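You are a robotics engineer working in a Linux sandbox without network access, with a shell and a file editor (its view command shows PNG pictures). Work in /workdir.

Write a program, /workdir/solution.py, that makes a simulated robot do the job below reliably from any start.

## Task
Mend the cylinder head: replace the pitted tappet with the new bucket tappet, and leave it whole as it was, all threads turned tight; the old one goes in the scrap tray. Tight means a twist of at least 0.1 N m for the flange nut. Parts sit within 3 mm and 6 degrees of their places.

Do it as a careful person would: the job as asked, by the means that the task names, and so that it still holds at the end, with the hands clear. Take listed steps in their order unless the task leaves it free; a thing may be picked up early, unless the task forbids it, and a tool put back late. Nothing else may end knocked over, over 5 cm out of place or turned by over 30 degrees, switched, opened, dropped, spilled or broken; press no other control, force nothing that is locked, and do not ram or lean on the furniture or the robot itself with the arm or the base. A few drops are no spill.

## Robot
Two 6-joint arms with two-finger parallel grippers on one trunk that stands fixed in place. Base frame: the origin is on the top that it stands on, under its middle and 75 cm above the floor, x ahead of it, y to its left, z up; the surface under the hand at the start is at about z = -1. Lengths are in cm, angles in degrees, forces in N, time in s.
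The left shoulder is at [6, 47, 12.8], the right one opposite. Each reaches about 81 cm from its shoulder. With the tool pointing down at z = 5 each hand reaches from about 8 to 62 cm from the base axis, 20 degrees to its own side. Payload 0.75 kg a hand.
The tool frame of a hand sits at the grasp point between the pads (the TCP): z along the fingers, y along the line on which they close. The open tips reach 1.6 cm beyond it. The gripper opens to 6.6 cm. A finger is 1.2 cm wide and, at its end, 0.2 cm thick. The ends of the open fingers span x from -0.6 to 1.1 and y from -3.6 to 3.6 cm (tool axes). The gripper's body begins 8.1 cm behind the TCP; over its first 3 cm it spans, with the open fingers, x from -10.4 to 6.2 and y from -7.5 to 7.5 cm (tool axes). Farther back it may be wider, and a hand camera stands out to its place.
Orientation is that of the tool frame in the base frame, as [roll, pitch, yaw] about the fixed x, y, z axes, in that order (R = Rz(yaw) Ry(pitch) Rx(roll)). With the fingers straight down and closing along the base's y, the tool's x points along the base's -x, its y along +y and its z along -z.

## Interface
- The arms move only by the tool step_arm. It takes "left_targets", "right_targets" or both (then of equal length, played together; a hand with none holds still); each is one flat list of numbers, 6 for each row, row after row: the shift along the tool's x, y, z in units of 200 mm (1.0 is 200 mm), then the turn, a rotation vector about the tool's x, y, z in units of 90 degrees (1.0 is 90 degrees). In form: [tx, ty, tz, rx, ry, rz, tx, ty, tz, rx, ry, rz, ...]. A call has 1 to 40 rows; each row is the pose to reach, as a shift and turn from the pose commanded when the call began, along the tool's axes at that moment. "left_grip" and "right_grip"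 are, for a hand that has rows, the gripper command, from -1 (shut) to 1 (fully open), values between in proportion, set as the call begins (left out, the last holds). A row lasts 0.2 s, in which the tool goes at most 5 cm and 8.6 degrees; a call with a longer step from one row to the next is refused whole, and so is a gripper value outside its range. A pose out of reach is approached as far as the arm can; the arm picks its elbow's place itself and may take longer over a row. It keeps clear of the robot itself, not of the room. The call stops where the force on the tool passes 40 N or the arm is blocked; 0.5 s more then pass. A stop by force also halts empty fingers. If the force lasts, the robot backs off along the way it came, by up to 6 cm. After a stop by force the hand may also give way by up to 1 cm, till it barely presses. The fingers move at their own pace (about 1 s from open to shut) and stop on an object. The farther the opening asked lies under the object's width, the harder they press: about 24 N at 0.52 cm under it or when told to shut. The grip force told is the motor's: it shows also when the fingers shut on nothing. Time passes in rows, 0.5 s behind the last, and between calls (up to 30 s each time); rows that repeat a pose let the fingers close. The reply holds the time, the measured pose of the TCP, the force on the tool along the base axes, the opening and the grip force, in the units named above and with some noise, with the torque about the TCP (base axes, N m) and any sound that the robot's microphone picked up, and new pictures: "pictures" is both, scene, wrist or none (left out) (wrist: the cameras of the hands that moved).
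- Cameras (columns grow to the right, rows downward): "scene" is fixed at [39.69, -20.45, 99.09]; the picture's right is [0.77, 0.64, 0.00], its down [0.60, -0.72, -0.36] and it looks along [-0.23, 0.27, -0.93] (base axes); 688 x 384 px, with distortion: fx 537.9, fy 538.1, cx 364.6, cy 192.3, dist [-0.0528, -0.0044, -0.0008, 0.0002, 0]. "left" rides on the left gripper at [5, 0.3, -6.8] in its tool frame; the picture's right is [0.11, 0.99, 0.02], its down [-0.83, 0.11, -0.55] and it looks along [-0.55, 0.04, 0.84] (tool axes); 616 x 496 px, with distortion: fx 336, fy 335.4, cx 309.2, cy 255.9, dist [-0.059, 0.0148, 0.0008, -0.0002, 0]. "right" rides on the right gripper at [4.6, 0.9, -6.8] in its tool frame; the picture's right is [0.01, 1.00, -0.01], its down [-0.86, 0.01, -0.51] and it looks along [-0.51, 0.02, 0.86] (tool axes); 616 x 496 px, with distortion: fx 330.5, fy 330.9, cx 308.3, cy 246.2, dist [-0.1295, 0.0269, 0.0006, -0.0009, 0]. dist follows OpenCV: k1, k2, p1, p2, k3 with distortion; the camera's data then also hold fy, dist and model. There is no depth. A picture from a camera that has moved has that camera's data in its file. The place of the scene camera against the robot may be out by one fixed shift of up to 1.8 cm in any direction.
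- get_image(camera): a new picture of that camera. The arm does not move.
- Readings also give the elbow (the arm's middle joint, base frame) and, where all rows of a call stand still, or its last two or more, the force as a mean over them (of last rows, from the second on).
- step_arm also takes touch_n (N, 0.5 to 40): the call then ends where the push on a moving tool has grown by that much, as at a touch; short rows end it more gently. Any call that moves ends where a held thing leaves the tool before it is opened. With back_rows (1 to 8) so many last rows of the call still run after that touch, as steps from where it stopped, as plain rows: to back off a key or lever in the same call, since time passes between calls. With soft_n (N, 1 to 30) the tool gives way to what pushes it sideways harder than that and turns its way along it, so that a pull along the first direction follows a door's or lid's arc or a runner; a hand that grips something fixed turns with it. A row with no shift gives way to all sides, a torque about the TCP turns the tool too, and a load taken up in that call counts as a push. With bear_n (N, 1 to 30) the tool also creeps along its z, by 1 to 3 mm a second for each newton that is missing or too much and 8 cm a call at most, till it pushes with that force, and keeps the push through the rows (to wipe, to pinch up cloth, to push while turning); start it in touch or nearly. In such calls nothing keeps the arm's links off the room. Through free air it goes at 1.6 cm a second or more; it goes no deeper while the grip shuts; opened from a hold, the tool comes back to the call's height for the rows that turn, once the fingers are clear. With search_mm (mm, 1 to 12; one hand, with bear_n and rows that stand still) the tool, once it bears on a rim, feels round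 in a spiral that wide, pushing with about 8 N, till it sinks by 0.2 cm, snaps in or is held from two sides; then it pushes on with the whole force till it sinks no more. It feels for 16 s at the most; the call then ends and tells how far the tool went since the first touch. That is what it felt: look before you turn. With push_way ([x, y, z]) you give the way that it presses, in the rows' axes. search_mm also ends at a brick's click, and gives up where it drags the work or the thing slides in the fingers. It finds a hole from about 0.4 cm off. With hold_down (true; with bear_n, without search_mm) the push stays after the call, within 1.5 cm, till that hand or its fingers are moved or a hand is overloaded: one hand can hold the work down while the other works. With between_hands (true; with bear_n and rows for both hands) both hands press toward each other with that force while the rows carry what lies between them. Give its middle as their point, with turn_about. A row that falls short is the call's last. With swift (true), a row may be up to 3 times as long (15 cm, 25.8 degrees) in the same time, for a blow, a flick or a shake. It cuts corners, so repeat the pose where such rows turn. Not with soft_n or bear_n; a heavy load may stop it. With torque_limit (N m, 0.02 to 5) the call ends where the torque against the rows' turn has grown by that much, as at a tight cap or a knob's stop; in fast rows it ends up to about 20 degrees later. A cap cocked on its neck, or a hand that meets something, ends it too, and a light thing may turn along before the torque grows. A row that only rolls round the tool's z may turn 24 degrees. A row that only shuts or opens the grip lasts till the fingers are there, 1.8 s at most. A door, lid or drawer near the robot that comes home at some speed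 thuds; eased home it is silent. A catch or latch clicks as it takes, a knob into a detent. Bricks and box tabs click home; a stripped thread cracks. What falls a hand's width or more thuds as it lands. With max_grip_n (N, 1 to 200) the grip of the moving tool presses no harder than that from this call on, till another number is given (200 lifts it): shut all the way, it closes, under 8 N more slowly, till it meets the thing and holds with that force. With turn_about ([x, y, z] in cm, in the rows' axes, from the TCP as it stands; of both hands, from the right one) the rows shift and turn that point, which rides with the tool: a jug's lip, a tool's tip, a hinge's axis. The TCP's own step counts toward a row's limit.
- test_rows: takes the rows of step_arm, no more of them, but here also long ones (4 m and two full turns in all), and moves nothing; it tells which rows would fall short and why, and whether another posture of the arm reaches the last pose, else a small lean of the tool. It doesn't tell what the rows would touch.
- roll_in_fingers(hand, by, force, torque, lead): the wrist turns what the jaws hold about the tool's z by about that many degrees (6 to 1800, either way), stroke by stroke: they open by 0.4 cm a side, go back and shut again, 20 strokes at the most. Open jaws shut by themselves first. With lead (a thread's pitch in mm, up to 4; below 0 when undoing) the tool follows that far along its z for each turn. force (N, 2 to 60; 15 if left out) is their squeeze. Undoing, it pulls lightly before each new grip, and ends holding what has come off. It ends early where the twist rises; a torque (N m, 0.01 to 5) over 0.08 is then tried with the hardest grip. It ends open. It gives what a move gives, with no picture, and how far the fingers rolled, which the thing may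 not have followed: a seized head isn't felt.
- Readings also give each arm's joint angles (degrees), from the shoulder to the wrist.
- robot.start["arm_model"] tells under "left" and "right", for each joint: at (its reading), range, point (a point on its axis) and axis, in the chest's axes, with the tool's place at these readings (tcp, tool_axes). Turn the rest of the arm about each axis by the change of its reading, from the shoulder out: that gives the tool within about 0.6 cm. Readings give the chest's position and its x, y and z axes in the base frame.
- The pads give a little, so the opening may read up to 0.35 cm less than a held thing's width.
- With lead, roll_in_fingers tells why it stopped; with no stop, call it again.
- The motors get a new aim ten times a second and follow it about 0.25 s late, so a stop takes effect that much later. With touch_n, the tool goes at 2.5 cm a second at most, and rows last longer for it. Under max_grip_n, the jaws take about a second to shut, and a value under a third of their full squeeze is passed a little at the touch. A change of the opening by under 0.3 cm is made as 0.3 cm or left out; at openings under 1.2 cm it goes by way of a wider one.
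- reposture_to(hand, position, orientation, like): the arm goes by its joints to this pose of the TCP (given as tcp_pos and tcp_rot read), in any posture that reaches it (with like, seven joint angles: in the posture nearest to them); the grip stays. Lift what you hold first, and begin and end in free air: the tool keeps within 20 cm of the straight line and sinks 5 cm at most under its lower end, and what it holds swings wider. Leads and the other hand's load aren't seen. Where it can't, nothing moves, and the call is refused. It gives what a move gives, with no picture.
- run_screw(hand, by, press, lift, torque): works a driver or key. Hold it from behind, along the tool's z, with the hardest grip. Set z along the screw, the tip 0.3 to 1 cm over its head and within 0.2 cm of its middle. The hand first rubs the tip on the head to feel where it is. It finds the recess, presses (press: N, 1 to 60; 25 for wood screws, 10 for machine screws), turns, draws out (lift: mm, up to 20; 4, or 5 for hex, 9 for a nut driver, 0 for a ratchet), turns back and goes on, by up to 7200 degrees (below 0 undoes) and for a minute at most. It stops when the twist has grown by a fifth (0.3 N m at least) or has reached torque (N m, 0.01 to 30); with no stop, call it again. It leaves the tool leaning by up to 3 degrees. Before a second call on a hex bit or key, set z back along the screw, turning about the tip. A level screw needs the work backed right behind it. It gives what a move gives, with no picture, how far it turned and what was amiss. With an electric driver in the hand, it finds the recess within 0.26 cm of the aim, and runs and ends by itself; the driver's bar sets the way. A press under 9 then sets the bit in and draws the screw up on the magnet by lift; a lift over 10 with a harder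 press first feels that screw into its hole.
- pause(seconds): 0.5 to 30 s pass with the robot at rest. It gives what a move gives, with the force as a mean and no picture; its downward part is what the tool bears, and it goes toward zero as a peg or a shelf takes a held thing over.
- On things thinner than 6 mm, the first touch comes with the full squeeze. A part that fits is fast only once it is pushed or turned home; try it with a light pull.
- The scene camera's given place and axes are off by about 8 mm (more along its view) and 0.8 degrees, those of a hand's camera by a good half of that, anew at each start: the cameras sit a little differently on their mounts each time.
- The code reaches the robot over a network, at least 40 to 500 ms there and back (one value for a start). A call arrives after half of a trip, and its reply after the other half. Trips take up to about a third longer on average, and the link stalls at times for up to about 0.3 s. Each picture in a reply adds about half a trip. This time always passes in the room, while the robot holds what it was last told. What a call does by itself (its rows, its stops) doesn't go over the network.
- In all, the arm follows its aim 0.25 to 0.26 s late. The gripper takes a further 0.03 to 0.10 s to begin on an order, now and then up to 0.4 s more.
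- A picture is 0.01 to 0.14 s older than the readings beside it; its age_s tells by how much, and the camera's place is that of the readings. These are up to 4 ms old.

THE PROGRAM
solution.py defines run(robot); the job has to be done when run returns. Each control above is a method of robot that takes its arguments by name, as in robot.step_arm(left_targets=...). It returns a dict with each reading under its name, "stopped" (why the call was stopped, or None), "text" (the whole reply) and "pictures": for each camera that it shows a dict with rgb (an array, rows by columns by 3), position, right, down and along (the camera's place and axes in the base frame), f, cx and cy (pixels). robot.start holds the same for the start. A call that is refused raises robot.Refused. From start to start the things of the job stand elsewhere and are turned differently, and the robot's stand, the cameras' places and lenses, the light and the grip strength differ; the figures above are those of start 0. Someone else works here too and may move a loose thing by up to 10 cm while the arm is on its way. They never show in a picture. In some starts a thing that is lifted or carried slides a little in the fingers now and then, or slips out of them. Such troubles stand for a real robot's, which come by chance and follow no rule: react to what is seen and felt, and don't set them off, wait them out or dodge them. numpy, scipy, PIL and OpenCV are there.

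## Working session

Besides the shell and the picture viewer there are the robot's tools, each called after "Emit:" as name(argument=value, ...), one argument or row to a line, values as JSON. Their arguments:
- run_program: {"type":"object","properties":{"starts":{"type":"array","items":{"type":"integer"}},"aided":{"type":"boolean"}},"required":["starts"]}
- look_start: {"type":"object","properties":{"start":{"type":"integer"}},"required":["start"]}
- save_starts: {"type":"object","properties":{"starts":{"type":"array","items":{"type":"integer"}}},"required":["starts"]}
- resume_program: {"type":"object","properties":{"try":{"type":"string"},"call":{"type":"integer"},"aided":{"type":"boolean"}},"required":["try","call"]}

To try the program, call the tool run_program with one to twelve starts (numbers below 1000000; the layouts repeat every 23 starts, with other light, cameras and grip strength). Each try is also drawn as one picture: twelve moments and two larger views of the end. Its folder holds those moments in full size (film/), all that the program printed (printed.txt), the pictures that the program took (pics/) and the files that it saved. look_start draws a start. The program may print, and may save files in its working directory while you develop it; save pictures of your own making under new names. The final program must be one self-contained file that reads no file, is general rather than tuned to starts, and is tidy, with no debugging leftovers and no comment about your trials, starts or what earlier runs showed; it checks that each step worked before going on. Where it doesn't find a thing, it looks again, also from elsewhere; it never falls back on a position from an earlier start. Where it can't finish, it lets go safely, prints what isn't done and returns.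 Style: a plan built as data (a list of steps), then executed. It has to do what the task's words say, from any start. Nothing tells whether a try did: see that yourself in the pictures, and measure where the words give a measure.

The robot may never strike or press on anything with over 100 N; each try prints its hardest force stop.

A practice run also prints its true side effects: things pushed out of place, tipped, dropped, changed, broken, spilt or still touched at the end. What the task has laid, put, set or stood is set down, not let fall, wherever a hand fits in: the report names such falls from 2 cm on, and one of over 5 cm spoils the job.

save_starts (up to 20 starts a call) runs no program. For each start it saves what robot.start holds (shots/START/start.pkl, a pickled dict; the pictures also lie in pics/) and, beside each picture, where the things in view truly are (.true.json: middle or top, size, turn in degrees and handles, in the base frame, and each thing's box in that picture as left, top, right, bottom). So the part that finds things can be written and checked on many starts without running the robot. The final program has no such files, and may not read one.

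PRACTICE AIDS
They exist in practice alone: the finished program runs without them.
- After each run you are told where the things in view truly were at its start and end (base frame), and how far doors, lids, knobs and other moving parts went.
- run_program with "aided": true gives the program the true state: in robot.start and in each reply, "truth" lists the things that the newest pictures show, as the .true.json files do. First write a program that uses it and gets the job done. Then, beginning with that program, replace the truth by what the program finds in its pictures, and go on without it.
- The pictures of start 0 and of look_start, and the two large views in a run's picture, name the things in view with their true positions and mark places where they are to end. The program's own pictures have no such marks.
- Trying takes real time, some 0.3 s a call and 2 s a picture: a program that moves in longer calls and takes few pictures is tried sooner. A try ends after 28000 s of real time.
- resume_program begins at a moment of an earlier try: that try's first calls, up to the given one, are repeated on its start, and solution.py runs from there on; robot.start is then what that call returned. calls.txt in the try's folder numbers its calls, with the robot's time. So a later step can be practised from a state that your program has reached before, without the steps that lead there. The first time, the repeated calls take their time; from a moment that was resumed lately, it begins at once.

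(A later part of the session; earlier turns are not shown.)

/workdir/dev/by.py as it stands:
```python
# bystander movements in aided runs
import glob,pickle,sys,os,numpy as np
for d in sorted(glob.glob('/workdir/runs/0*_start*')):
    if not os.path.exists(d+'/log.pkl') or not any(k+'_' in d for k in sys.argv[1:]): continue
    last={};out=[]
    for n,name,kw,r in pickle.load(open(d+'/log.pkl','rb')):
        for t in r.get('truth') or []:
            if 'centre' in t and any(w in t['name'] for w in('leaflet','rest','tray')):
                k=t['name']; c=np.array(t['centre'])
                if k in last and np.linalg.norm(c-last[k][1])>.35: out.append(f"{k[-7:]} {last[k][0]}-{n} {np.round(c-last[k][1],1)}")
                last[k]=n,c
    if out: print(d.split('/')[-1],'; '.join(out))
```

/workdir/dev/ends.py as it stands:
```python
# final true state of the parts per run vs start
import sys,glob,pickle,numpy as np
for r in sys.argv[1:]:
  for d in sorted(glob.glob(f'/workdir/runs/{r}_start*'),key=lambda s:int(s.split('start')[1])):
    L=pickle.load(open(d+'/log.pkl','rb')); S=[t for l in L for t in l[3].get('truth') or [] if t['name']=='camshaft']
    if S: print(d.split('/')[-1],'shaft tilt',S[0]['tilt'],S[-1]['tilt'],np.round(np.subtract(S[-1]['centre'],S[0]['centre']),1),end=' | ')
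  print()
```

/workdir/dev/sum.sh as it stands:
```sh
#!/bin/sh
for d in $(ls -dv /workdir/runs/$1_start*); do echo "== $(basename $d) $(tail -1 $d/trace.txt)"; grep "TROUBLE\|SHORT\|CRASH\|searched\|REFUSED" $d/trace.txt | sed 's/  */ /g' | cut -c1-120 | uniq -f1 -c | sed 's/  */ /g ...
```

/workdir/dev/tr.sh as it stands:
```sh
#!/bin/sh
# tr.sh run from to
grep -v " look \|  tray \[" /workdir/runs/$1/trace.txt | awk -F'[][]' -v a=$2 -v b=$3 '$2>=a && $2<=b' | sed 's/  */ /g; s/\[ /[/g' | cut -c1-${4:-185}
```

Emit:
run_program(
  starts=[83,85,93,95,96,97,100,102,106,107,114,115],
  aided=true,
)

```text
start 83: the program ran to its end; ended at 1829 s after 709 calls; force stops 0; side effects: none; picture: runs/037_start83/film.png
truly, at the start (base frame, cm): bucket tappet middle [14.5, 4.6, 9.1], turned -90.0 degrees; bucket tappet middle [14.5, 0.9, 9.1], turned -90.0 degrees; bucket tappet middle [4.4, -26.4, 1.2], turned -151.0 degrees; bucket tappet middle [14.5, -7.8, 9.1], turned -90.0 degrees; bucket tappet middle [14.4, -16.5, 9.1], turned -90.0 degrees; camshaft middle [14.5, -4.4, 12.1], turned -90.0 degrees; cam bearing cap middle [14.5, -1.6, 12.9], turned -90.0 degrees; cam bearing cap middle [14.4, -10.3, 12.9], turned -90.0 degrees; flange nut middle [12.3, -1.6, 14.4], turned -90.0 degrees; flange nut middle [16.7, -1.6, 14.5], turned 116.0 degrees; flange nut middle [12.3, -10.3, 14.5], turned 109.0 degrees; flange nut middle [16.6, -10.3, 14.4], turned -90.0 degrees; red scrap tray middle [15.1, -28.6, 1.2], turned 167.0 degrees; cylinder head leaflet middle [34.9, -5.6, 14.0], turned -90.0 degrees
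truly, at the end (base frame, cm): bucket tappet middle [14.5, 4.6, 9.1], turned -90.0 degrees; bucket tappet middle [14.5, 0.9, 9.1], turned -90.0 degrees; bucket tappet middle [14.5, -7.8, 9.1], turned -90.0 degrees; bucket tappet middle [14.4, -16.5, 9.1], turned -90.0 degrees; camshaft middle [14.5, -4.3, 12.1], turned -90.0 degrees; cam bearing cap middle [14.5, -1.6, 12.9], turned -90.0 degrees; cam bearing cap middle [14.4, -10.3, 12.9], turned -91.0 degrees; flange nut middle [12.3, -1.6, 14.4], turned 18.0 degrees; flange nut middle [16.7, -1.6, 14.4], turned 76.0 degrees; flange nut middle [12.3, -10.3, 14.4], turned 76.0 degrees; flange nut middle [16.6, -10.3, 14.4], turned 17.0 degrees; pitted tappet middle [15.4, -28.5, 1.6], turned 129.0 degrees; red scrap tray middle [15.1, -28.5, 1.2], turned 167.0 degrees; cylinder head leaflet middle [34.9, -5.6, 14.0], turned -90.0 degrees
The head is mended.

start 85: the program ran to its end; ended at 2238 s after 864 calls; force stops 0; side effects: none; picture: runs/037_start85/film.png
truly, at the start (base frame, cm): bucket tappet middle [17.5, 2.4, 8.2], turned -93.0 degrees; bucket tappet middle [17.3, -1.4, 8.2], turned -93.0 degrees; bucket tappet middle [17.0, -6.3, 8.2], turned -93.0 degrees; bucket tappet middle [16.9, -10.1, 8.2], turned -93.0 degrees; bucket tappet middle [4.7, -29.6, 0.3], turned -73.0 degrees; bucket tappet middle [16.4, -18.8, 8.2], turned -93.0 degrees; camshaft middle [17.0, -6.6, 11.2], turned -93.0 degrees; cam bearing cap middle [17.2, -3.9, 12.0], turned -93.0 degrees; cam bearing cap middle [16.7, -12.6, 12.0], turned -93.0 degrees; flange nut middle [15.0, -3.7, 13.5], turned -93.0 degrees; flange nut middle [19.3, -4.0, 13.7], turned -177.0 degrees; flange nut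 middle [14.6, -12.5, 13.5], turned -93.0 degrees; flange nut middle [18.9, -12.7, 13.5], turned -93.0 degrees; pitted tappet middle [16.6, -15.0, 8.2], turned -93.0 degrees; scrap tray top [20.6, -33.1, -0.6], turned -50.0 degrees; cylinder head leaflet middle [38.7, -21.7, 11.7], turned -88.0 degrees
truly, at the end (base frame, cm): bucket tappet middle [17.5, 2.4, 8.2], turned -93.0 degrees; bucket tappet middle [17.3, -1.4, 8.2], turned -93.0 degrees; bucket tappet middle [17.0, -6.3, 8.2], turned -93.0 degrees; bucket tappet middle [16.9, -10.1, 8.2], turned -93.0 degrees; bucket tappet middle [16.7, -15.0, 8.2], turned 114.0 degrees; bucket tappet middle [16.4, -18.8, 8.2], turned -93.0 degrees; camshaft middle [17.0, -6.6, 11.2], turned -93.0 degrees; cam bearing cap middle [17.2, -3.9, 12.0], turned -93.0 degrees; cam bearing cap middle [16.7, -12.6, 12.0], turned -93.0 degrees; flange nut middle [15.0, -3.7, 13.5], turned -8.0 degrees; flange nut middle [19.3, -4.0, 13.5], turned 65.0 degrees; flange nut middle [14.6, -12.5, 13.5], turned -114.0 degrees; flange nut middle [18.9, -12.7, 13.5], turned 9.0 degrees; pitted tappet middle [20.5, -33.0, 0.7], turned -40.0 degrees; scrap tray top [20.6, -33.1, -0.6], turned -50.0 degrees; red scrap tray middle [20.6, -33.1, 0.2], turned 130.0 degrees
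The head is mended.

start 93: the program ran to its end; ended at 2230 s after 881 calls; force stops 0; side effects: none; picture: runs/037_start93/film.png
truly, at the start (base frame, cm): bucket tappet middle [16.7, 4.3, 9.0], turned -97.0 degrees; bucket tappet middle [15.7, -4.2, 9.0], turned -97.0 degrees; bucket tappet middle [14.7, -12.7, 9.0], turned -97.0 degrees; bucket tappet middle [16.8, -25.3, 1.2], turned 155.0 degrees; camshaft middle [15.7, -4.5, 12.0], turned -97.0 degrees; cam bearing cap middle [16.0, -1.8, 12.7], turned -97.0 degrees; cam bearing cap middle [15.0, -10.3, 12.7], turned -97.0 degrees; flange nut middle [13.9, -1.5, 14.3], turned 148.0 degrees; flange nut middle [18.1, -2.0, 14.5], turned -166.0 degrees; flange nut middle [12.8, -10.1, 14.3], turned -97.0 degrees; flange nut middle [17.1, -10.6, 14.3], turned -97.0 degrees; pitted tappet middle [14.2, -16.4, 9.0], turned -97.0 degrees; scrap tray top [0.7, -25.6, 0.3], turned 59.0 degrees; cylinder head leaflet middle [43.4, -3.5, 13.2], turned -95.0 degrees; camshaft rest middle [7.3, 28.7, 2.1], turned -97.0 degrees; polish bottle middle [30.6, 81.8, 6.0], turned -97.0 degrees
truly, at the end (base frame, cm): bucket tappet middle [16.7, 4.3, 9.0], turned -97.0 degrees; bucket tappet middle [16.3, 0.6, 9.0], turned -97.0 degrees; bucket tappet middle [15.7, -4.2, 9.0], turned -97.0 degrees; bucket tappet middle [15.3, -7.9, 9.0], turned -97.0 degrees; bucket tappet middle [14.7, -12.7, 9.0], turned -97.0 degrees; bucket tappet middle [14.2, -16.4, 9.0], turned 162.0 degrees; camshaft middle [15.7, -4.4, 12.0], turned -97.0 degrees; cam bearing cap middle [16.0, -1.8, 12.7], turned -97.0 degrees; cam bearing cap middle [15.0, -10.3, 12.7], turned -97.0 degrees; flange nut middle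 [13.9, -1.5, 14.3], turned -13.0 degrees; flange nut middle [18.1, -2.0, 14.3], turned -133.0 degrees; flange nut middle [12.8, -10.1, 14.3], turned -13.0 degrees; flange nut middle [17.1, -10.6, 14.3], turned -13.0 degrees; pitted tappet middle [0.7, -25.2, 1.6], turned 10.0 degrees; scrap tray top [0.7, -25.6, 0.3], turned 59.0 degrees; camshaft rest middle [7.3, 28.7, 2.1], turned -97.0 degrees
The head is mended.

start 95: the program ran to its end; ended at 2242 s after 855 calls; force stops 0; side effects: none; picture: runs/037_start95/film.png
truly, at the start (base frame, cm): bucket tappet middle [16.2, 3.9, 8.3], turned -98.0 degrees; bucket tappet middle [15.7, 0.1, 8.3], turned -98.0 degrees; bucket tappet middle [15.1, -4.8, 8.3], turned -98.0 degrees; bucket tappet middle [14.6, -8.6, 8.3], turned -98.0 degrees; bucket tappet middle [-8.1, -35.3, 0.3], turned 86.0 degrees; bucket tappet middle [13.4, -17.3, 8.3], turned -98.0 degrees; camshaft middle [15.0, -5.1, 11.4], turned -98.0 degrees; cam bearing cap middle [15.4, -2.4, 12.1], turned -98.0 degrees; cam bearing cap middle [14.3, -11.1, 12.1], turned -98.0 degrees; flange nut middle [13.2, -2.1, 13.7], turned 127.0 degrees; flange nut middle [17.6, -2.7, 13.7], turned -98.0 degrees; flange nut middle [12.1, -10.8, 13.7], turned 79.0 degrees; flange nut middle [16.4, -11.4, 13.8], turned -71.0 degrees; pitted tappet middle [13.9, -13.6, 8.3], turned -98.0 degrees; scrap tray top [16.2, -29.4, -0.6], turned -107.0 degrees; red scrap tray middle [16.2, -29.4, 0.2], turned 73.0 degrees
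truly, at the end (base frame, cm): bucket tappet middle [16.2, 3.9, 8.3], turned -98.0 degrees; bucket tappet middle [15.7, 0.1, 8.3], turned -98.0 degrees; bucket tappet middle [15.1, -4.8, 8.3], turned -98.0 degrees; bucket tappet middle [14.6, -8.6, 8.3], turned -98.0 degrees; bucket tappet middle [13.9, -13.5, 8.3], turned -86.0 degrees; bucket tappet middle [13.4, -17.3, 8.3], turned -98.0 degrees; camshaft middle [15.0, -5.1, 11.4], turned -98.0 degrees; cam bearing cap middle [15.4, -2.4, 12.1], turned -97.0 degrees; cam bearing cap middle [14.3, -11.1, 12.1], turned -98.0 degrees; flange nut middle [13.2, -2.1, 13.7], turned -105.0 degrees; flange nut middle [17.6, -2.7, 13.7], turned -47.0 degrees; flange nut middle [12.1, -10.8, 13.7], turned 21.0 degrees; flange nut middle [16.4, -11.4, 13.7], turned -72.0 degrees; pitted tappet middle [16.1, -29.6, 0.7], turned 14.0 degrees; scrap tray top [16.2, -29.4, -0.6], turned -107.0 degrees; red scrap tray middle [16.2, -29.4, 0.2], turned 73.0 degrees
While trying to fit the new tappet in place of the pitted tappet: the fingers did not close on the new tappet.
While trying to fit the new tappet in place of the pitted tappet: the new tappet has turned in the fingers.
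The head is mended.

start 96: the program ran to its end; ended at 2079 s after 814 calls; force stops 0; side effects: none; picture: runs/037_start96/film.png
truly, at the start (base frame, cm): bucket tappet middle [16.8, 4.0, 9.0], turned -87.0 degrees; bucket tappet middle [17.0, 0.3, 9.0], turned -87.0 degrees; bucket tappet middle [2.1, -27.5, 1.2], turned 150.0 degrees; camshaft middle [17.4, -4.8, 11.9], turned -87.0 degrees; cam bearing cap middle [17.2, -2.1, 12.7], turned -87.0 degrees; cam bearing cap middle [17.7, -10.7, 12.7], turned -87.0 degrees; flange nut middle [15.0, -2.2, 14.4], turned 92.0 degrees; flange nut middle [19.3, -2.0, 14.3], turned -143.0 degrees; flange nut middle [15.6, -10.8, 14.4], turned 113.0 degrees; flange nut middle [19.8, -10.5, 14.4], turned -109.0 degrees; pitted tappet middle [17.6, -8.2, 9.0], turned -87.0 degrees; scrap tray top [21.2, -31.4, 0.3], turned 29.0 degrees; red scrap tray middle [21.2, -31.4, 1.2], turned -151.0 degrees; cylinder head leaflet middle [44.7, -15.8, 12.4], turned -103.0 degrees
truly, at the end (base frame, cm): bucket tappet middle [16.8, 4.0, 9.0], turned -87.0 degrees; bucket tappet middle [17.0, 0.3, 9.0], turned -87.0 degrees; bucket tappet middle [17.6, -8.2, 9.0], turned -127.0 degrees; bucket tappet middle [18.1, -16.8, 9.0], turned -87.0 degrees; camshaft middle [17.3, -4.7, 11.9], turned -87.0 degrees; cam bearing cap middle [17.2, -2.1, 12.7], turned -87.0 degrees; cam bearing cap middle [17.7, -10.6, 12.7], turned -87.0 degrees; flange nut middle [15.0, -2.2, 14.2], turned -137.0 degrees; flange nut middle [19.3, -2.0, 14.2], turned -57.0 degrees; flange nut middle [15.6, -10.8, 14.2], turned -54.0 degrees; flange nut middle [19.8, -10.5, 14.2], turned -58.0 degrees; pitted tappet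 middle [21.3, -31.2, 1.6], turned 174.0 degrees; scrap tray top [21.3, -31.3, 0.3], turned 30.0 degrees; red scrap tray middle [21.3, -31.3, 1.2], turned -150.0 degrees; camshaft rest middle [3.9, 23.9, 1.9], turned -108.0 degrees; cylinder head leaflet middle [44.7, -15.8, 12.4], turned -103.0 degrees
While trying to put the second bearing cap back: the second bearing cap slipped out of the fingers.
The head is mended.

start 97: the program ran to its end; ended at 1743 s after 731 calls; force stops 0; side effects: none; picture: runs/037_start97/film.png
truly, at the start (base frame, cm): bucket tappet middle [14.9, 6.4, 8.6], turned -87.0 degrees; bucket tappet middle [15.1, 2.7, 8.6], turned -87.0 degrees; bucket tappet middle [15.6, -5.9, 8.6], turned -87.0 degrees; bucket tappet middle [5.4, -27.7, 0.8], turned -157.0 degrees; camshaft middle [15.4, -2.5, 11.5], turned -87.0 degrees; cam bearing cap middle [15.3, 0.3, 12.2], turned -87.0 degrees; cam bearing cap middle [15.8, -8.3, 12.2], turned -87.0 degrees; flange nut middle [13.1, 0.1, 13.8], turned -126.0 degrees; flange nut middle [17.4, 0.4, 13.7], turned -87.0 degrees; flange nut middle [13.6, -8.4, 13.8], turned 18.0 degrees; flange nut middle [17.9, -8.2, 13.9], turned 76.0 degrees; pitted tappet middle [15.9, -10.7, 8.6], turned -87.0 degrees; scrap tray top [17.6, -30.4, -0.1], turned 90.0 degrees; red scrap tray middle [17.6, -30.4, 0.7], turned -90.0 degrees; cylinder head leaflet middle [41.0, -4.2, 11.9], turned -83.0 degrees; camshaft rest middle [4.2, 28.7, 1.6], turned -132.0 degrees
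truly, at the end (base frame, cm): bucket tappet middle [14.9, 6.4, 8.6], turned -87.0 degrees; bucket tappet middle [15.1, 2.7, 8.6], turned -87.0 degrees; bucket tappet middle [15.4, -2.2, 8.6], turned -87.0 degrees; bucket tappet middle [15.6, -5.9, 8.6], turned -87.0 degrees; bucket tappet middle [15.9, -10.7, 8.6], turned -30.0 degrees; camshaft middle [15.4, -2.4, 11.5], turned -87.0 degrees; cam bearing cap middle [15.3, 0.3, 12.2], turned -87.0 degrees; cam bearing cap middle [15.8, -8.2, 12.2], turned -87.0 degrees; flange nut middle [13.1, 0.1, 13.7], turned -52.0 degrees; flange nut middle [17.4, 0.4, 13.7], turned 68.0 degrees; flange nut middle [13.6, -8.4, 13.7], turned -51.0 degrees; flange nut middle [17.9, -8.2, 13.7], turned 127.0 degrees; pitted tappet middle [17.5, -30.3, 1.2], turned 10.0 degrees; scrap tray top [17.6, -30.4, -0.1], turned 90.0 degrees; red scrap tray middle [17.6, -30.4, 0.7], turned -90.0 degrees; camshaft rest middle [4.2, 28.7, 1.6], turned -132.0 degrees
While trying to screw the third nut on: the third nut is no longer where it was.
The head is mended.

start 100: the program ran to its end; ended at 1782 s after 777 calls; force stops 0; side effects: none; picture: runs/037_start100/film.png
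truly, at the start (base frame, cm): bucket tappet middle [15.2, -14.2, 9.0], turned 85.0 degrees; bucket tappet middle [15.5, -10.5, 9.0], turned 85.0 degrees; bucket tappet middle [15.9, -5.5, 9.0], turned 85.0 degrees; bucket tappet middle [16.2, -1.7, 9.0], turned 85.0 degrees; bucket tappet middle [24.2, -2.1, 1.1], turned 38.0 degrees; camshaft middle [15.9, -5.2, 12.0], turned 85.0 degrees; cam bearing cap middle [15.7, -8.0, 12.8], turned 85.0 degrees; cam bearing cap middle [16.4, 0.7, 12.8], turned 85.0 degrees; flange nut middle [17.9, -8.2, 14.3], turned 85.0 degrees; flange nut middle [13.5, -7.8, 14.3], turned 85.0 degrees; flange nut middle [18.6, 0.6, 14.5], turned -55.0 degrees; flange nut middle [14.2, 0.9, 14.4], turned -37.0 degrees; pitted tappet middle [16.6, 3.2, 9.0], turned 85.0 degrees; scrap tray top [28.7, 19.0, 0.2], turned 22.0 degrees; red scrap tray middle [28.7, 19.0, 1.0], turned -158.0 degrees; camshaft rest middle [29.8, -29.0, 1.8], turned 98.0 degrees
truly, at the end (base frame, cm): bucket tappet middle [15.2, -14.2, 9.0], turned 85.0 degrees; bucket tappet middle [15.5, -10.5, 9.0], turned 85.0 degrees; bucket tappet middle [15.9, -5.5, 9.0], turned 85.0 degrees; bucket tappet middle [16.2, -1.7, 9.0], turned 85.0 degrees; bucket tappet middle [16.7, 3.2, 9.0], turned 105.0 degrees; camshaft middle [15.9, -5.2, 12.0], turned 85.0 degrees; cam bearing cap middle [15.7, -8.0, 12.8], turned 85.0 degrees; cam bearing cap middle [16.4, 0.7, 12.8], turned 86.0 degrees; flange nut middle [17.9, -8.2, 14.3], turned 158.0 degrees; flange nut middle [13.5, -7.8, 14.3], turned 157.0 degrees; flange nut middle [18.6, 0.6, 14.3], turned -81.0 degrees; flange nut middle [14.2, 0.9, 14.3], turned -82.0 degrees; pitted tappet middle [29.0, 19.0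, 1.5], turned -146.0 degrees; scrap tray top [28.8, 19.0, 0.2], turned 22.0 degrees; camshaft rest middle [29.8, -29.0, 1.8], turned 98.0 degrees; red scrap tray middle [28.8, 19.0, 1.0], turned -158.0 degrees
The head is mended.

start 102: the program ran to its end; ended at 1942 s after 857 calls; force stops 1, the hardest at 40 N; side effects: none; picture: runs/037_start102/film.png
truly, at the start (base frame, cm): bucket tappet middle [5.8, -20.1, 0.8], turned 156.0 degrees; bucket tappet middle [14.5, 0.2, 8.5], turned -87.0 degrees; bucket tappet middle [14.9, -8.3, 8.5], turned -87.0 degrees; bucket tappet middle [15.2, -13.1, 8.5], turned -87.0 degrees; camshaft middle [14.7, -5.0, 11.4], turned -87.0 degrees; cam bearing cap middle [14.6, -2.3, 12.2], turned -87.0 degrees; cam bearing cap middle [15.0, -10.7, 12.2], turned -87.0 degrees; flange nut middle [12.5, -2.4, 13.7], turned -87.0 degrees; flange nut middle [16.7, -2.1, 13.7], turned 15.0 degrees; flange nut middle [12.9, -10.8, 13.9], turned -125.0 degrees; flange nut middle [17.2, -10.6, 13.9], turned -130.0 degrees; pitted tappet middle [14.3, 3.8, 8.5], turned -87.0 degrees; scrap tray top [17.6, -28.3, -0.1], turned 39.0 degrees; cylinder head leaflet middle [44.1, -13.9, 13.5], turned -95.0 degrees; red scrap tray middle [17.6, -28.3, 0.7], turned -141.0 degrees
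truly, at the end (base frame, cm): 
While trying to screw the first nut on: the first nut is no longer where it was.
While trying to screw the first nut on: the first nut slipped out of the fingers.
While trying to screw the fourth nut on: the fourth nut slipped out of the fingers.
The head is mended.

start 106: the program ran to its end; ended at 2030 s after 772 calls; force stops 0; side effects: none; picture: runs/037_start106/film.png
truly, at the start (base frame, cm): bucket tappet middle [14.5, 4.6, 9.1], turned -90.0 degrees; bucket tappet middle [4.4, -26.4, 1.2], turned -151.0 degrees; bucket tappet middle [14.4, -12.8, 9.1], turned -90.0 degrees; bucket tappet middle [14.4, -16.5, 9.1], turned -90.0 degrees; camshaft middle [14.5, -4.4, 12.1], turned -90.0 degrees; cam bearing cap middle [14.5, -1.6, 12.9], turned -90.0 degrees; cam bearing cap middle [14.4, -10.3, 12.9], turned -90.0 degrees; flange nut middle [12.3, -1.6, 14.4], turned -90.0 degrees; flange nut middle [16.7, -1.6, 14.5], turned 116.0 degrees; flange nut middle [12.3, -10.3, 14.5], turned 109.0 degrees; flange nut middle [16.6, -10.3, 14.4], turned -90.0 degrees; pitted tappet middle [14.5, -4.1, 9.1], turned -90.0 degrees; scrap tray top [15.1, -28.6, 0.3], turned -13.0 degrees; red scrap tray middle [15.1, -28.6, 1.2], turned 167.0 degrees; cylinder head leaflet middle [34.9, -5.6, 14.0], turned -90.0 degrees
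truly, at the end (base frame, cm): bucket tappet middle [14.5, 4.6, 9.1], turned -90.0 degrees; bucket tappet middle [14.5, -4.1, 9.1], turned -37.0 degrees; bucket tappet middle [14.5, -7.8, 9.1], turned -90.0 degrees; bucket tappet middle [14.4, -12.8, 9.1], turned -90.0 degrees; bucket tappet middle [14.4, -16.5, 9.1], turned -90.0 degrees; camshaft middle [14.5, -4.4, 12.1], turned -90.0 degrees; cam bearing cap middle [14.5, -1.6, 12.9], turned -90.0 degrees; cam bearing cap middle [14.4, -10.4, 12.9], turned -90.0 degrees; flange nut middle [12.3, -1.6, 14.4], turned 15.0 degrees; flange nut middle [16.7, -1.6, 14.4], turned 71.0 degrees; flange nut middle [12.3, -10.3, 14.4], turned -167.0 degrees; flange nut middle [16.6, -10.3, 14.4], turned 13.0 degrees; pitted tappet middle [15.3, -28.6, 1.8], turned -36.0 degrees; scrap tray top [15.1, -28.6, 0.3], turned -13.0 degrees; red scrap tray middle [15.1, -28.6, 1.2], turned 167.0 degrees; camshaft rest middle [1.7, 28.8, 2.0], turned -37.0 degrees
While trying to put the pitted tappet in the scrap tray: the pitted tappet slipped out of the fingers.
While trying to put the pitted tappet in the scrap tray: the pitted tappet was not found.
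The head is mended.

start 107: the program ran to its end; ended at 1661 s after 709 calls; force stops 0; side effects: none; picture: runs/037_start107/film.png
truly, at the start (base frame, cm): bucket tappet middle [15.7, -17.7, 8.2], turned 86.0 degrees; bucket tappet middle [16.0, -14.0, 8.2], turned 86.0 degrees; bucket tappet middle [16.3, -9.1, 8.2], turned 86.0 degrees; bucket tappet middle [28.6, 1.5, 0.4], turned 63.0 degrees; bucket tappet middle [16.9, -0.5, 8.2], turned 86.0 degrees; camshaft middle [16.3, -8.8, 11.2], turned 86.0 degrees; cam bearing cap middle [16.1, -11.5, 11.9], turned 86.0 degrees; cam bearing cap middle [16.8, -3.0, 11.9], turned 86.0 degrees; flange nut middle [18.3, -11.7, 13.4], turned 86.0 degrees; flange nut middle [14.0, -11.4, 13.4], turned 86.0 degrees; flange nut middle [18.9, -3.1, 13.6], turned -100.0 degrees; flange nut middle [14.6, -2.8, 13.6], turned -100.0 degrees; pitted tappet middle [16.6, -5.4, 8.2], turned 86.0 degrees; red scrap tray middle [15.1, 19.3, 0.3], turned -75.0 degrees; camshaft rest middle [22.7, -38.8, 1.1], turned 44.0 degrees
truly, at the end (base frame, cm): bucket tappet middle [15.7, -17.7, 8.2], turned 86.0 degrees; bucket tappet middle [16.0, -14.0, 8.2], turned 86.0 degrees; bucket tappet middle [16.3, -9.1, 8.2], turned 86.0 degrees; bucket tappet middle [16.6, -5.4, 8.2], turned -6.0 degrees; bucket tappet middle [16.9, -0.5, 8.2], turned 86.0 degrees; bucket tappet middle [17.2, 3.2, 8.2], turned 86.0 degrees; camshaft middle [16.4, -8.7, 11.2], turned 86.0 degrees; cam bearing cap middle [16.2, -11.5, 11.9], turned 86.0 degrees; cam bearing cap middle [16.8, -2.9, 11.9], turned 86.0 degrees; flange nut middle [18.3, -11.7, 13.4], turned 56.0 degrees; flange nut middle [14.0, -11.4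, 13.4], turned -66.0 degrees; flange nut middle [18.9, -3.1, 13.4], turned -125.0 degrees; flange nut middle [14.6, -2.8, 13.4], turned 115.0 degrees; pitted tappet middle [15.5, 19.3, 0.8], turned -114.0 degrees; scrap tray top [15.2, 19.2, -0.5], turned 105.0 degrees; camshaft rest middle [22.7, -38.8, 1.1], turned 44.0 degrees
While trying to put the second bearing cap back: the second bearing cap is no longer where it was.
The head is mended.

start 114: the program ran to its end; ended at 1820 s after 719 calls; force stops 0; side effects: none; picture: runs/037_start114/film.png
truly, at the start (base frame, cm): bucket tappet middle [14.5, 2.4, 7.9], turned -97.0 degrees; bucket tappet middle [14.1, -1.1, 7.9], turned -97.0 degrees; bucket tappet middle [0.1, -23.9, 0.4], turned -27.0 degrees; bucket tappet middle [13.2, -9.3, 7.9], turned -97.0 degrees; bucket tappet middle [12.2, -17.5, 7.9], turned -97.0 degrees; camshaft middle [13.5, -6.0, 10.7], turned -97.0 degrees; cam bearing cap middle [13.8, -3.4, 11.5], turned -97.0 degrees; cam bearing cap middle [12.9, -11.6, 11.5], turned -97.0 degrees; flange nut middle [11.8, -3.2, 12.9], turned -97.0 degrees; flange nut middle [15.9, -3.7, 12.9], turned -97.0 degrees; flange nut middle [10.8, -11.4, 12.9], turned -97.0 degrees; flange nut middle [14.9, -11.9, 13.1], turned 146.0 degrees; scrap tray top [17.1, -31.8, -0.4], turned 61.0 degrees; red scrap tray middle [17.1, -31.8, 0.4], turned -119.0 degrees; shampoo bottle middle [35.6, 79.5, 4.6], turned -97.0 degrees; polish bottle middle [28.2, 80.4, 4.6], turned -97.0 degrees
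truly, at the end (base frame, cm): bucket tappet middle [14.5, 2.4, 7.9], turned -97.0 degrees; bucket tappet middle [14.1, -1.1, 7.9], turned -97.0 degrees; bucket tappet middle [13.2, -9.3, 7.9], turned -97.0 degrees; bucket tappet middle [12.2, -17.5, 7.9], turned -97.0 degrees; camshaft middle [13.5, -5.9, 10.7], turned -97.0 degrees; cam bearing cap middle [13.9, -3.4, 11.5], turned -97.0 degrees; cam bearing cap middle [12.9, -11.6, 11.5], turned -97.0 degrees; flange nut middle [11.8, -3.2, 12.9], turned 93.0 degrees; flange nut middle [15.9, -3.7, 12.9], turned -91.0 degrees; flange nut middle [10.8, -11.4, 12.9], turned -90.0 degrees; flange nut middle [14.9, -11.9, 12.9], turned -92.0 degrees; pitted tappet middle [16.9, -32.1, 0.8], turned 5.0 degrees; scrap tray top [17.1, -31.7, -0.4], turned 61.0 degrees; red scrap tray middle [17.1, -31.7, 0.4], turned -119.0 degrees; cylinder head leaflet middle [38.0, -1.2, 13.1], turned -87.0 degrees
While trying to take the camshaft off and lay it aside: the camshaft does not stand where it was put.
The head is mended.

start 115: the program ran to its end; ended at 1999 s after 869 calls; force stops 2, the hardest at 41 N; side effects: none; picture: runs/037_start115/film.png
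truly, at the start (base frame, cm): bucket tappet middle [13.3, -15.1, 7.9], turned 93.0 degrees; bucket tappet middle [13.1, -11.4, 7.9], turned 93.0 degrees; bucket tappet middle [29.9, 6.3, 0.3], turned 49.0 degrees; bucket tappet middle [12.5, 1.7, 7.9], turned 93.0 degrees; bucket tappet middle [12.4, 5.4, 7.9], turned 93.0 degrees; camshaft middle [12.9, -6.4, 10.8], turned 93.0 degrees; cam bearing cap middle [13.0, -9.1, 11.5], turned 93.0 degrees; cam bearing cap middle [12.6, -0.6, 11.5], turned 93.0 degrees; flange nut middle [15.1, -9.0, 13.2], turned -100.0 degrees; flange nut middle [10.9, -9.1, 13.1], turned -119.0 degrees; flange nut middle [14.7, -0.5, 13.0], turned 93.0 degrees; flange nut middle [10.5, -0.7, 13.0], turned 93.0 degrees; pitted tappet middle [12.7, -3.0, 7.9], turned 93.0 degrees; scrap tray top [8.6, 18.5, -0.6], turned 167.0 degrees; camshaft rest middle [24.3, -37.2, 1.1], turned 73.0 degrees; red scrap tray middle [8.6, 18.5, 0.3], turned -13.0 degrees
truly, at the end (base frame, cm): bucket tappet middle [13.3, -15.1, 7.9], turned 93.0 degrees; bucket tappet middle [13.1, -11.4, 7.9], turned 93.0 degrees; bucket tappet middle [12.9, -6.7, 7.9], turned 93.0 degrees; bucket tappet middle [12.8, -3.1, 7.9], turned 131.0 degrees; bucket tappet middle [12.5, 1.7, 7.9], turned 93.0 degrees; bucket tappet middle [12.4, 5.4, 7.9], turned 93.0 degrees; camshaft middle [12.9, -6.4, 10.8], turned 93.0 degrees; cam bearing cap middle [13.0, -9.0, 11.5], turned 92.0 degrees; cam bearing cap middle [12.6, -0.7, 11.5], turned 92.0 degrees; flange nut middle [15.1, -9.0, 13.0], turned 142.0 degrees; flange nut middle [10.9, -9.1, 13.0], turned -161.0 degrees; flange nut middle [14.7, -0.5, 13.0], turned -156.0 degrees; flange nut middle [10.5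, -0.7, 13.0], turned 81.0 degrees; pitted tappet middle [8.4, 18.4, 0.7], turned -20.0 degrees; scrap tray top [8.6, 18.4, -0.6], turned 167.0 degrees; camshaft rest middle [24.3, -37.2, 1.1], turned 73.0 degrees
While trying to screw the fourth nut on: the fourth nut is no longer where it was.
The head is mended.
```

```bash
cd /workdir; cp -r src src_v7; sh dev/sum.sh 037; cd dev; python3 by.py 037; python3 ends.py 037 | cut -c1-260
```

```text
== 037_start83 [709] END cpu 149.78
== 037_start85 [864] END cpu 131.71
== 037_start93 [881] END cpu 109.26
== 037_start95 [855] END cpu 176.41
 1 [405] TROUBLE the fingers did not close on the new tappet
 1 [426] searched [-0.01 0.53 0.67] stopped in row 2 (right hand): it sank and bears again, or is held from two sides; the 
 1 [429] TROUBLE the new tappet has turned in the fingers
 1 [450] searched [-0.01 0.4 -0.15] stopped in row 2 (right hand): it sank and bears again, or is held from two sides; the 
== 037_start96 [814] END cpu 140.28
 1 [434] TROUBLE the second bearing cap slipped out of the fingers
== 037_start97 [731] END cpu 116.36
 1 [566] TROUBLE the third nut is no longer where it was
== 037_start100 [777] END cpu 95.55
 1 [397] searched [ 0.03 -0.08 0.02] stopped in row 2 (left hand): it sank and bears again, or is held from two sides; the 
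== 037_start102 [857] END cpu 142.23
 1 [464] TROUBLE the first nut is no longer where it was
 1 [501] TROUBLE the first nut slipped out of the fingers
 1 [722] TROUBLE the fourth nut slipped out of the fingers
 force stops at 486
== 037_start106 [772] END cpu 192.71
 1 [359] TROUBLE the pitted tappet slipped out of the fingers
 1 [404] TROUBLE the pitted tappet was not found
== 037_start107 [709] END cpu 128.32
 1 [368] searched [-0.05 0.11 -0.14] stopped in row 2 (right hand): it sank and bears again, or is held from two sides; the
 1 [412] TROUBLE the second bearing cap is no longer where it was
== 037_start114 [719] END cpu 174.38
 1 [335] TROUBLE the camshaft does not stand where it was put
 1 [367] searched [ 0.09 0.04 -0.07] None
== 037_start115 [869] END cpu 105.51
 1 [439] searched [ 0.01 -0.1 -0.09] None
 1 [735] TROUBLE the fourth nut is no longer where it was
 force stops at 355 571
037_start83 shaft tilt 0 1 [0.  0.1 0. ] | 037_start85 shaft tilt 0 3 [0. 0. 0.] | 037_start93 shaft tilt 0 1 [0.  0.1 0. ] | 037_start95 shaft tilt 0 1 [0. 0. 0.] | 037_start96 shaft tilt 0 1 [-0.1  0.1  0. ] | 037_start97 shaft tilt 0 1 [0.  0.1 0. ] | 037_s
```

```bash
cd /workdir/dev; python3 ends.py 037 | tr '|' '\n'; cd ..; sh dev/tr.sh 037_start95 385 455 150; echo; sh dev/tr.sh 037_start114 318 345 170
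```

```text
037_start83 shaft tilt 0 1 [0.  0.1 0. ] 
 037_start85 shaft tilt 0 3 [0. 0. 0.] 
 037_start93 shaft tilt 0 1 [0.  0.1 0. ] 
 037_start95 shaft tilt 0 1 [0. 0. 0.] 
 037_start96 shaft tilt 0 1 [-0.1  0.1  0. ] 
 037_start97 shaft tilt 0 1 [0.  0.1 0. ] 
 037_start100 shaft tilt 0 2 [0. 0. 0.] 
 037_start102 shaft tilt 0 5 [0. 0. 0.] 
 037_start106 shaft tilt 0 0 [0. 0. 0.] 
 037_start107 shaft tilt 0 1 [0.1 0.1 0. ] 
 037_start114 shaft tilt 0 1 [0.  0.1 0. ] 
 037_start115 shaft tilt 0 2 [0. 0. 0.] 
 
[385] press [-0.06 -0.01 -0.1 ] [-1.5 -5.7 22.7] None
[388] sight pitted tappet at [15.44 -29.82 0.86] tilt 0.0 ERR [0.03 -0.03 -0.05] ttilt 0 score 0.83 moved [0.01 -0.06 0.07]
[388] STEP fit the new tappet in place of the pitted tappet
[388] fetch new tappet right cost 0.46 yaw 14.56 lean 10.0
[388] route right [-8.55 -35.2 6.69] 14.56 cost 0.29 top 28.0 60
[390] sight new tappet at [-8.8 -35.3 0.52] tilt 0.0 ERR [-0.05 0.07 -0.1 ] ttilt 0 score 0.7 moved [-0.11 -0.07 0.02]
[391] sight new tappet at [-8.83 -35.28 0.51] tilt 0.0 ERR [-0.03 0.1 -0.09] ttilt 0 score 0.68 moved [-0.03 0.02 -0.01]
[402] opening 0.0
[405] TROUBLE the fingers did not close on the new tappet
[405] STEP fit the new tappet in place of the pitted tappet
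[405] route right [-3. -25.49 15.31] -120.0 cost 0.15 top 28.0 68
[407] candidate new tappet 0.3 [-8.6 -35.1 -0.8] 0.0
[407] candidate new tappet 0.02 [-9.8 -36.9 -0.8] 90.0
[407] route right [-7.12 -32.94 6.98] 60.0 cost 0.28 top 23.98 48
[409] recognise new tappet at [-8.72 -35.34 0.39] tilt 0.0 ERR [-0.08 -0.07 -0.01] ttilt 0 scores [(0, 0.93), (90, 0.27), (90, 0.25)]
[409] route right [-6.68 -33.36 7.08] -140.0 cost 0.22 top 28.0 64
[411] verdict new tappet at [-8.68 -35.27 0.46] tilt 0.0 ERR [0.14 0.01 -0.11] ttilt 0 scores [(0, 73, 0.83), (90, 0, 0.38), (90, -4, 0.36)]
[411] fetch new tappet right cost 0.45 yaw -82.94 lean 10.0
[411] route right [-8.66 -35.41 6.65] -82.94 cost 0.59 top 8.15 17
[412] sight new tappet at [-8.74 -35.22 0.5 ] tilt 0.0 ERR [0.13 0.1 -0.11] ttilt 0 score 0.76 moved [-0.06 0.05 0.04]
[413] sight new tappet at [-8.74 -35.2 0.49] tilt 0.0 ERR [0.15 0.1 -0.1 ] ttilt 0 score 0.77 moved [0. 0.02 -0.01]
[417] hold new tappet at [-8.83 -35.23 0.49] tilt 0.4 ERR [0.13 0.01 -0.1 ] ttilt 0 score 0.69 slid [-0.01 -0. 0.01] [0.14 -0.38 -0.01]
[418] route right [13.34 -14.02 19.11] 81.74 cost 0.38 top 28.0 72
[421] hold new tappet home [0.25 0.09 8.58] tilt 0.4 ERR [0.02 0.01 -0.07] ttilt 0 score 0.69 slid [0.01 -0. -0.01] [-0.13 0.09 0.11]
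[422] hold new tappet home [0.28 0.01 1.88] tilt 0.4 ERR [0.04 -0.01 -0.06] ttilt 1 score 0.77 slid [0. 0. -0.01] [-0.12 0.15 0.05]
[424] hover new tappet [0.02 -0.02 -0.03] 0.3
[425] press [-0.05 0.19 0.29] [0.2 -2.5 19.4] None
[426] searched [-0.01 0.53 0.67] stopped in row 2 (right hand): it sank and bears again, or is held from two sides; the commanded pose is now the meas
[427] press [0.02 0.32 0.49] [-0.5 4.6 19.1] None
[428] hold new tappet home [0.28 0. 1.31] tilt 9.5 ERR [0.03 -0.02 -0.01] ttilt 10 score 0.79 slid [0.49 -0.01 -0.92] [-0.47 -7.67 0.37]
[428] route right [13.46 -13.07 18.18] 82.17 cost 0.04 top 18.18 9
[429] hold new tappet home [0.05 -0.06 8.21] tilt 0.2 ERR [0.01 0.03 0. ] ttilt 0 score 0.74 slid [-0.01 0. 0.01] [0.31 -0.43 0.15]
[429] TROUBLE the new tappet has turned in the fingers
[429] STEP fit the new tappet in place of the pitted tappet
[429] free_place new tappet [0. -15. 1.79] -38.08 tilt 0.0 room 3.52 cost 0.16
[429] route right [0.74 -15.09 7.81] -7.81 cost 0.05 top 17.89 22
[430] hold new tappet at [0.1 -14.92 6.33] tilt 0.3 ERR [0.04 0.02 -0.02] ttilt 0 score 0.72 slid [0. 0. -0.01] [-0.11 0.1 0.07]
[432] press [-0.03 0.06 -0.04] [-1.4 4.2 18.7] None
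[435] sight new tappet at [0.02 -14.95 0.44] tilt 0.0 ERR [0.02 -0.01 -0.03] ttilt 0 score 0.72 moved [0.05 -0. -0.02]
[435] fetch new tappet right cost 0.1 yaw -22.87 lean 10.0
[435] route right [0.15 -15. 6.63] -22.87 cost 0.0 top 6.63 8
[436] sight new tappet at [0.01 -14.92 0.48] tilt 0.0 ERR [0.02 0.01 -0.07] ttilt 0 score 0.75 moved [-0.01 0.02 0.04]
[437] sight new tappet at [-0.03 -14.93 0.49] tilt 0.0 ERR [0.06 -0.01 -0.09] ttilt 0 score 0.71 moved [-0.04 -0. 0.01]
[442] hold new tappet at [-0.09 -15.04 0.48] tilt 0.4 ERR [0.15 0.05 -0.1 ] ttilt 0 score 0.71 slid [0.03 -0. 0. ] [-0.52 -0.38 0.11]
[443] route right [13.34 -13.95 18.98] 82.12 cost 0.07 top 18.98 29
[444] hold new tappet home [0.5 -0.19 8.31] tilt 0.8 ERR [0.05 0.04 -0. ] ttilt 1 score 0.7 slid [0.01 0. -0.02] [0.17 0.08 0.05]
[446] hold new tappet home [0.06 0.21 1.94] tilt 0.3 ERR [0.05 -0.03 -0.03] ttilt 1 score 0.78 slid [0. 0. -0.01] [-0.18 0.03 0.11]
[448] hover new tappet [-0.02 0.01 -0.04] 0.39
[449] press [0.02 0.12 0.17] [-0.1 -1. 18.6] None
[450] searched [-0.01 0.4 -0.15] stopped in row 2 (right hand): it sank and bears again, or is held from two sides; the commanded pose is now the meas
[451] hold new tappet home [0.04 -0.05 0.48] tilt 1.4 ERR [0.08 -0. 0.03] ttilt 1 score 0.76 slid [0.33 -0. -0.68] [0.6 -1.36 -0.14]
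[454] route right [10.78 -14.97 16.38] 20.0 cost 0.02 top 16.91 19
[455] seated new tappet home [-0.01 -0.02 0.02] tilt 1.1 ERR [-0.01 -0.06 0.01] ttilt 0 score 0.76 lodged 0.49
[455] STEP put the camshaft back
[455] fetch camshaft right cost 0.0 yaw 97.99 lean 0.0
[455] route right [28.97 -48.39 5.3 ] 97.99 cost 0.12 top 22.3 33

[320] sight second bearing cap at [38.17 -43.04 0.44] tilt 0.0 ERR [-0.17 -0.07 -0.34] 1 ttilt 0 score 0.81 moved [0.01 -0. 0.15]
[320] STEP take the camshaft off and lay it aside
[320] take_out camshaft right yaw 83.42 lean 0.0
[320] route right [12.82 -7.17 16.07] 83.42 cost 0.12 top 16.11 31
[328] hold camshaft home [0.06 0.01 -0.01] tilt 0.8 ERR [-0.13 -0.02 -0.02] 1 ttilt 0 score 0.63 slid [0.06 -0.01 0.01] [-0.75 0.13 -0.21]
[329] hold camshaft home [0.33 -0. 1.39] tilt 1.9 ERR [-0.06 0.02 0.02] 0 ttilt 2 score 0.65 slid [0.07 0.01 -0.04] [0.51 0.37 -0.09]
[329] free_place camshaft [28. -47. 0.89] -96.28 tilt 0.0 room 4.27 cost 0.31
[329] route right [28. -46.9 7.38] 83.43 cost 0.09 top 18.38 33
[330] hold camshaft at [27.81 -44.93 6.54] tilt 2.4 ERR [-0.19 0. -0.13] 1 ttilt 3 score 0.66 slid [0.01 0. -0.01] [0.43 0.09 -0.06]
[332] press [0.11 0.01 -0.21] [-0.3 -2.3 13.4] None
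[335] sight camshaft at [28.37 -45.51 1.06] tilt 6.9 ERR [-0.21 -0.06 0.04] 0 ttilt 7 score 0.46 moved [0.05 -0.03 0.23]
[335] TROUBLE the camshaft does not stand where it was put
[335] STEP take the camshaft off and lay it aside
[335] route right [28.03 -44.68 19.46] 80.0 cost 0.0 top 19.46 9
[336] candidate camshaft 0.15 [28.12 -46.99 -0.65] 0.0
[336] candidate camshaft 0.08 [27.22 -55.39 -0.65] 120.0
[336] candidate camshaft 0.07 [27.82 -51.79 -0.65] 120.0
[337] recognise camshaft at [27.96 -48.63 1.14] tilt 6.4 ERR [2.76 -0.2 0.97] -180 ttilt 7 scores [(6, 0.59), (7, 0.59), (119, 0.51), (127, 0.54), (118, 0.5), (127, 0.54)
[337] route right [33.15 -51.88 16.45] 140.0 cost 0.06 top 16.86 19
[338] verdict camshaft at [28.32 -45.47 1.21] tilt 3.8 ERR [-0.16 -0.21 -0.08] 1 ttilt 7 scores [(5, 201, 0.6), (4, 220, 0.62), (121, 127, 0.55), (126, 116, 0.53), (116, 
[338] route right [27.65 -31.77 13.39] 140.0 cost 0.06 top 16.39 12
[340] STEP see that the first nut lies aside
[340] STEP see that the second nut lies aside
[340] STEP see that the third nut lies aside
[340] STEP see that the fourth nut lies aside
[340] STEP see that the first bearing cap lies aside
[340] STEP see that the second bearing cap lies aside
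[340] STEP find the pitted tappet
[340] route right [13.27 -5.43 21.42] 100.0 cost 0.06 top 21.42 37
[341] rust [0.02 0. 0.35 0. 0. 0. ]
[342] rust [0.02 0. 0.35 0. 0. 0. ]
[342] STEP draw the pitted tappet out of its seat
[342] take_out pitted tappet right yaw 83.42 lean 10.0
```

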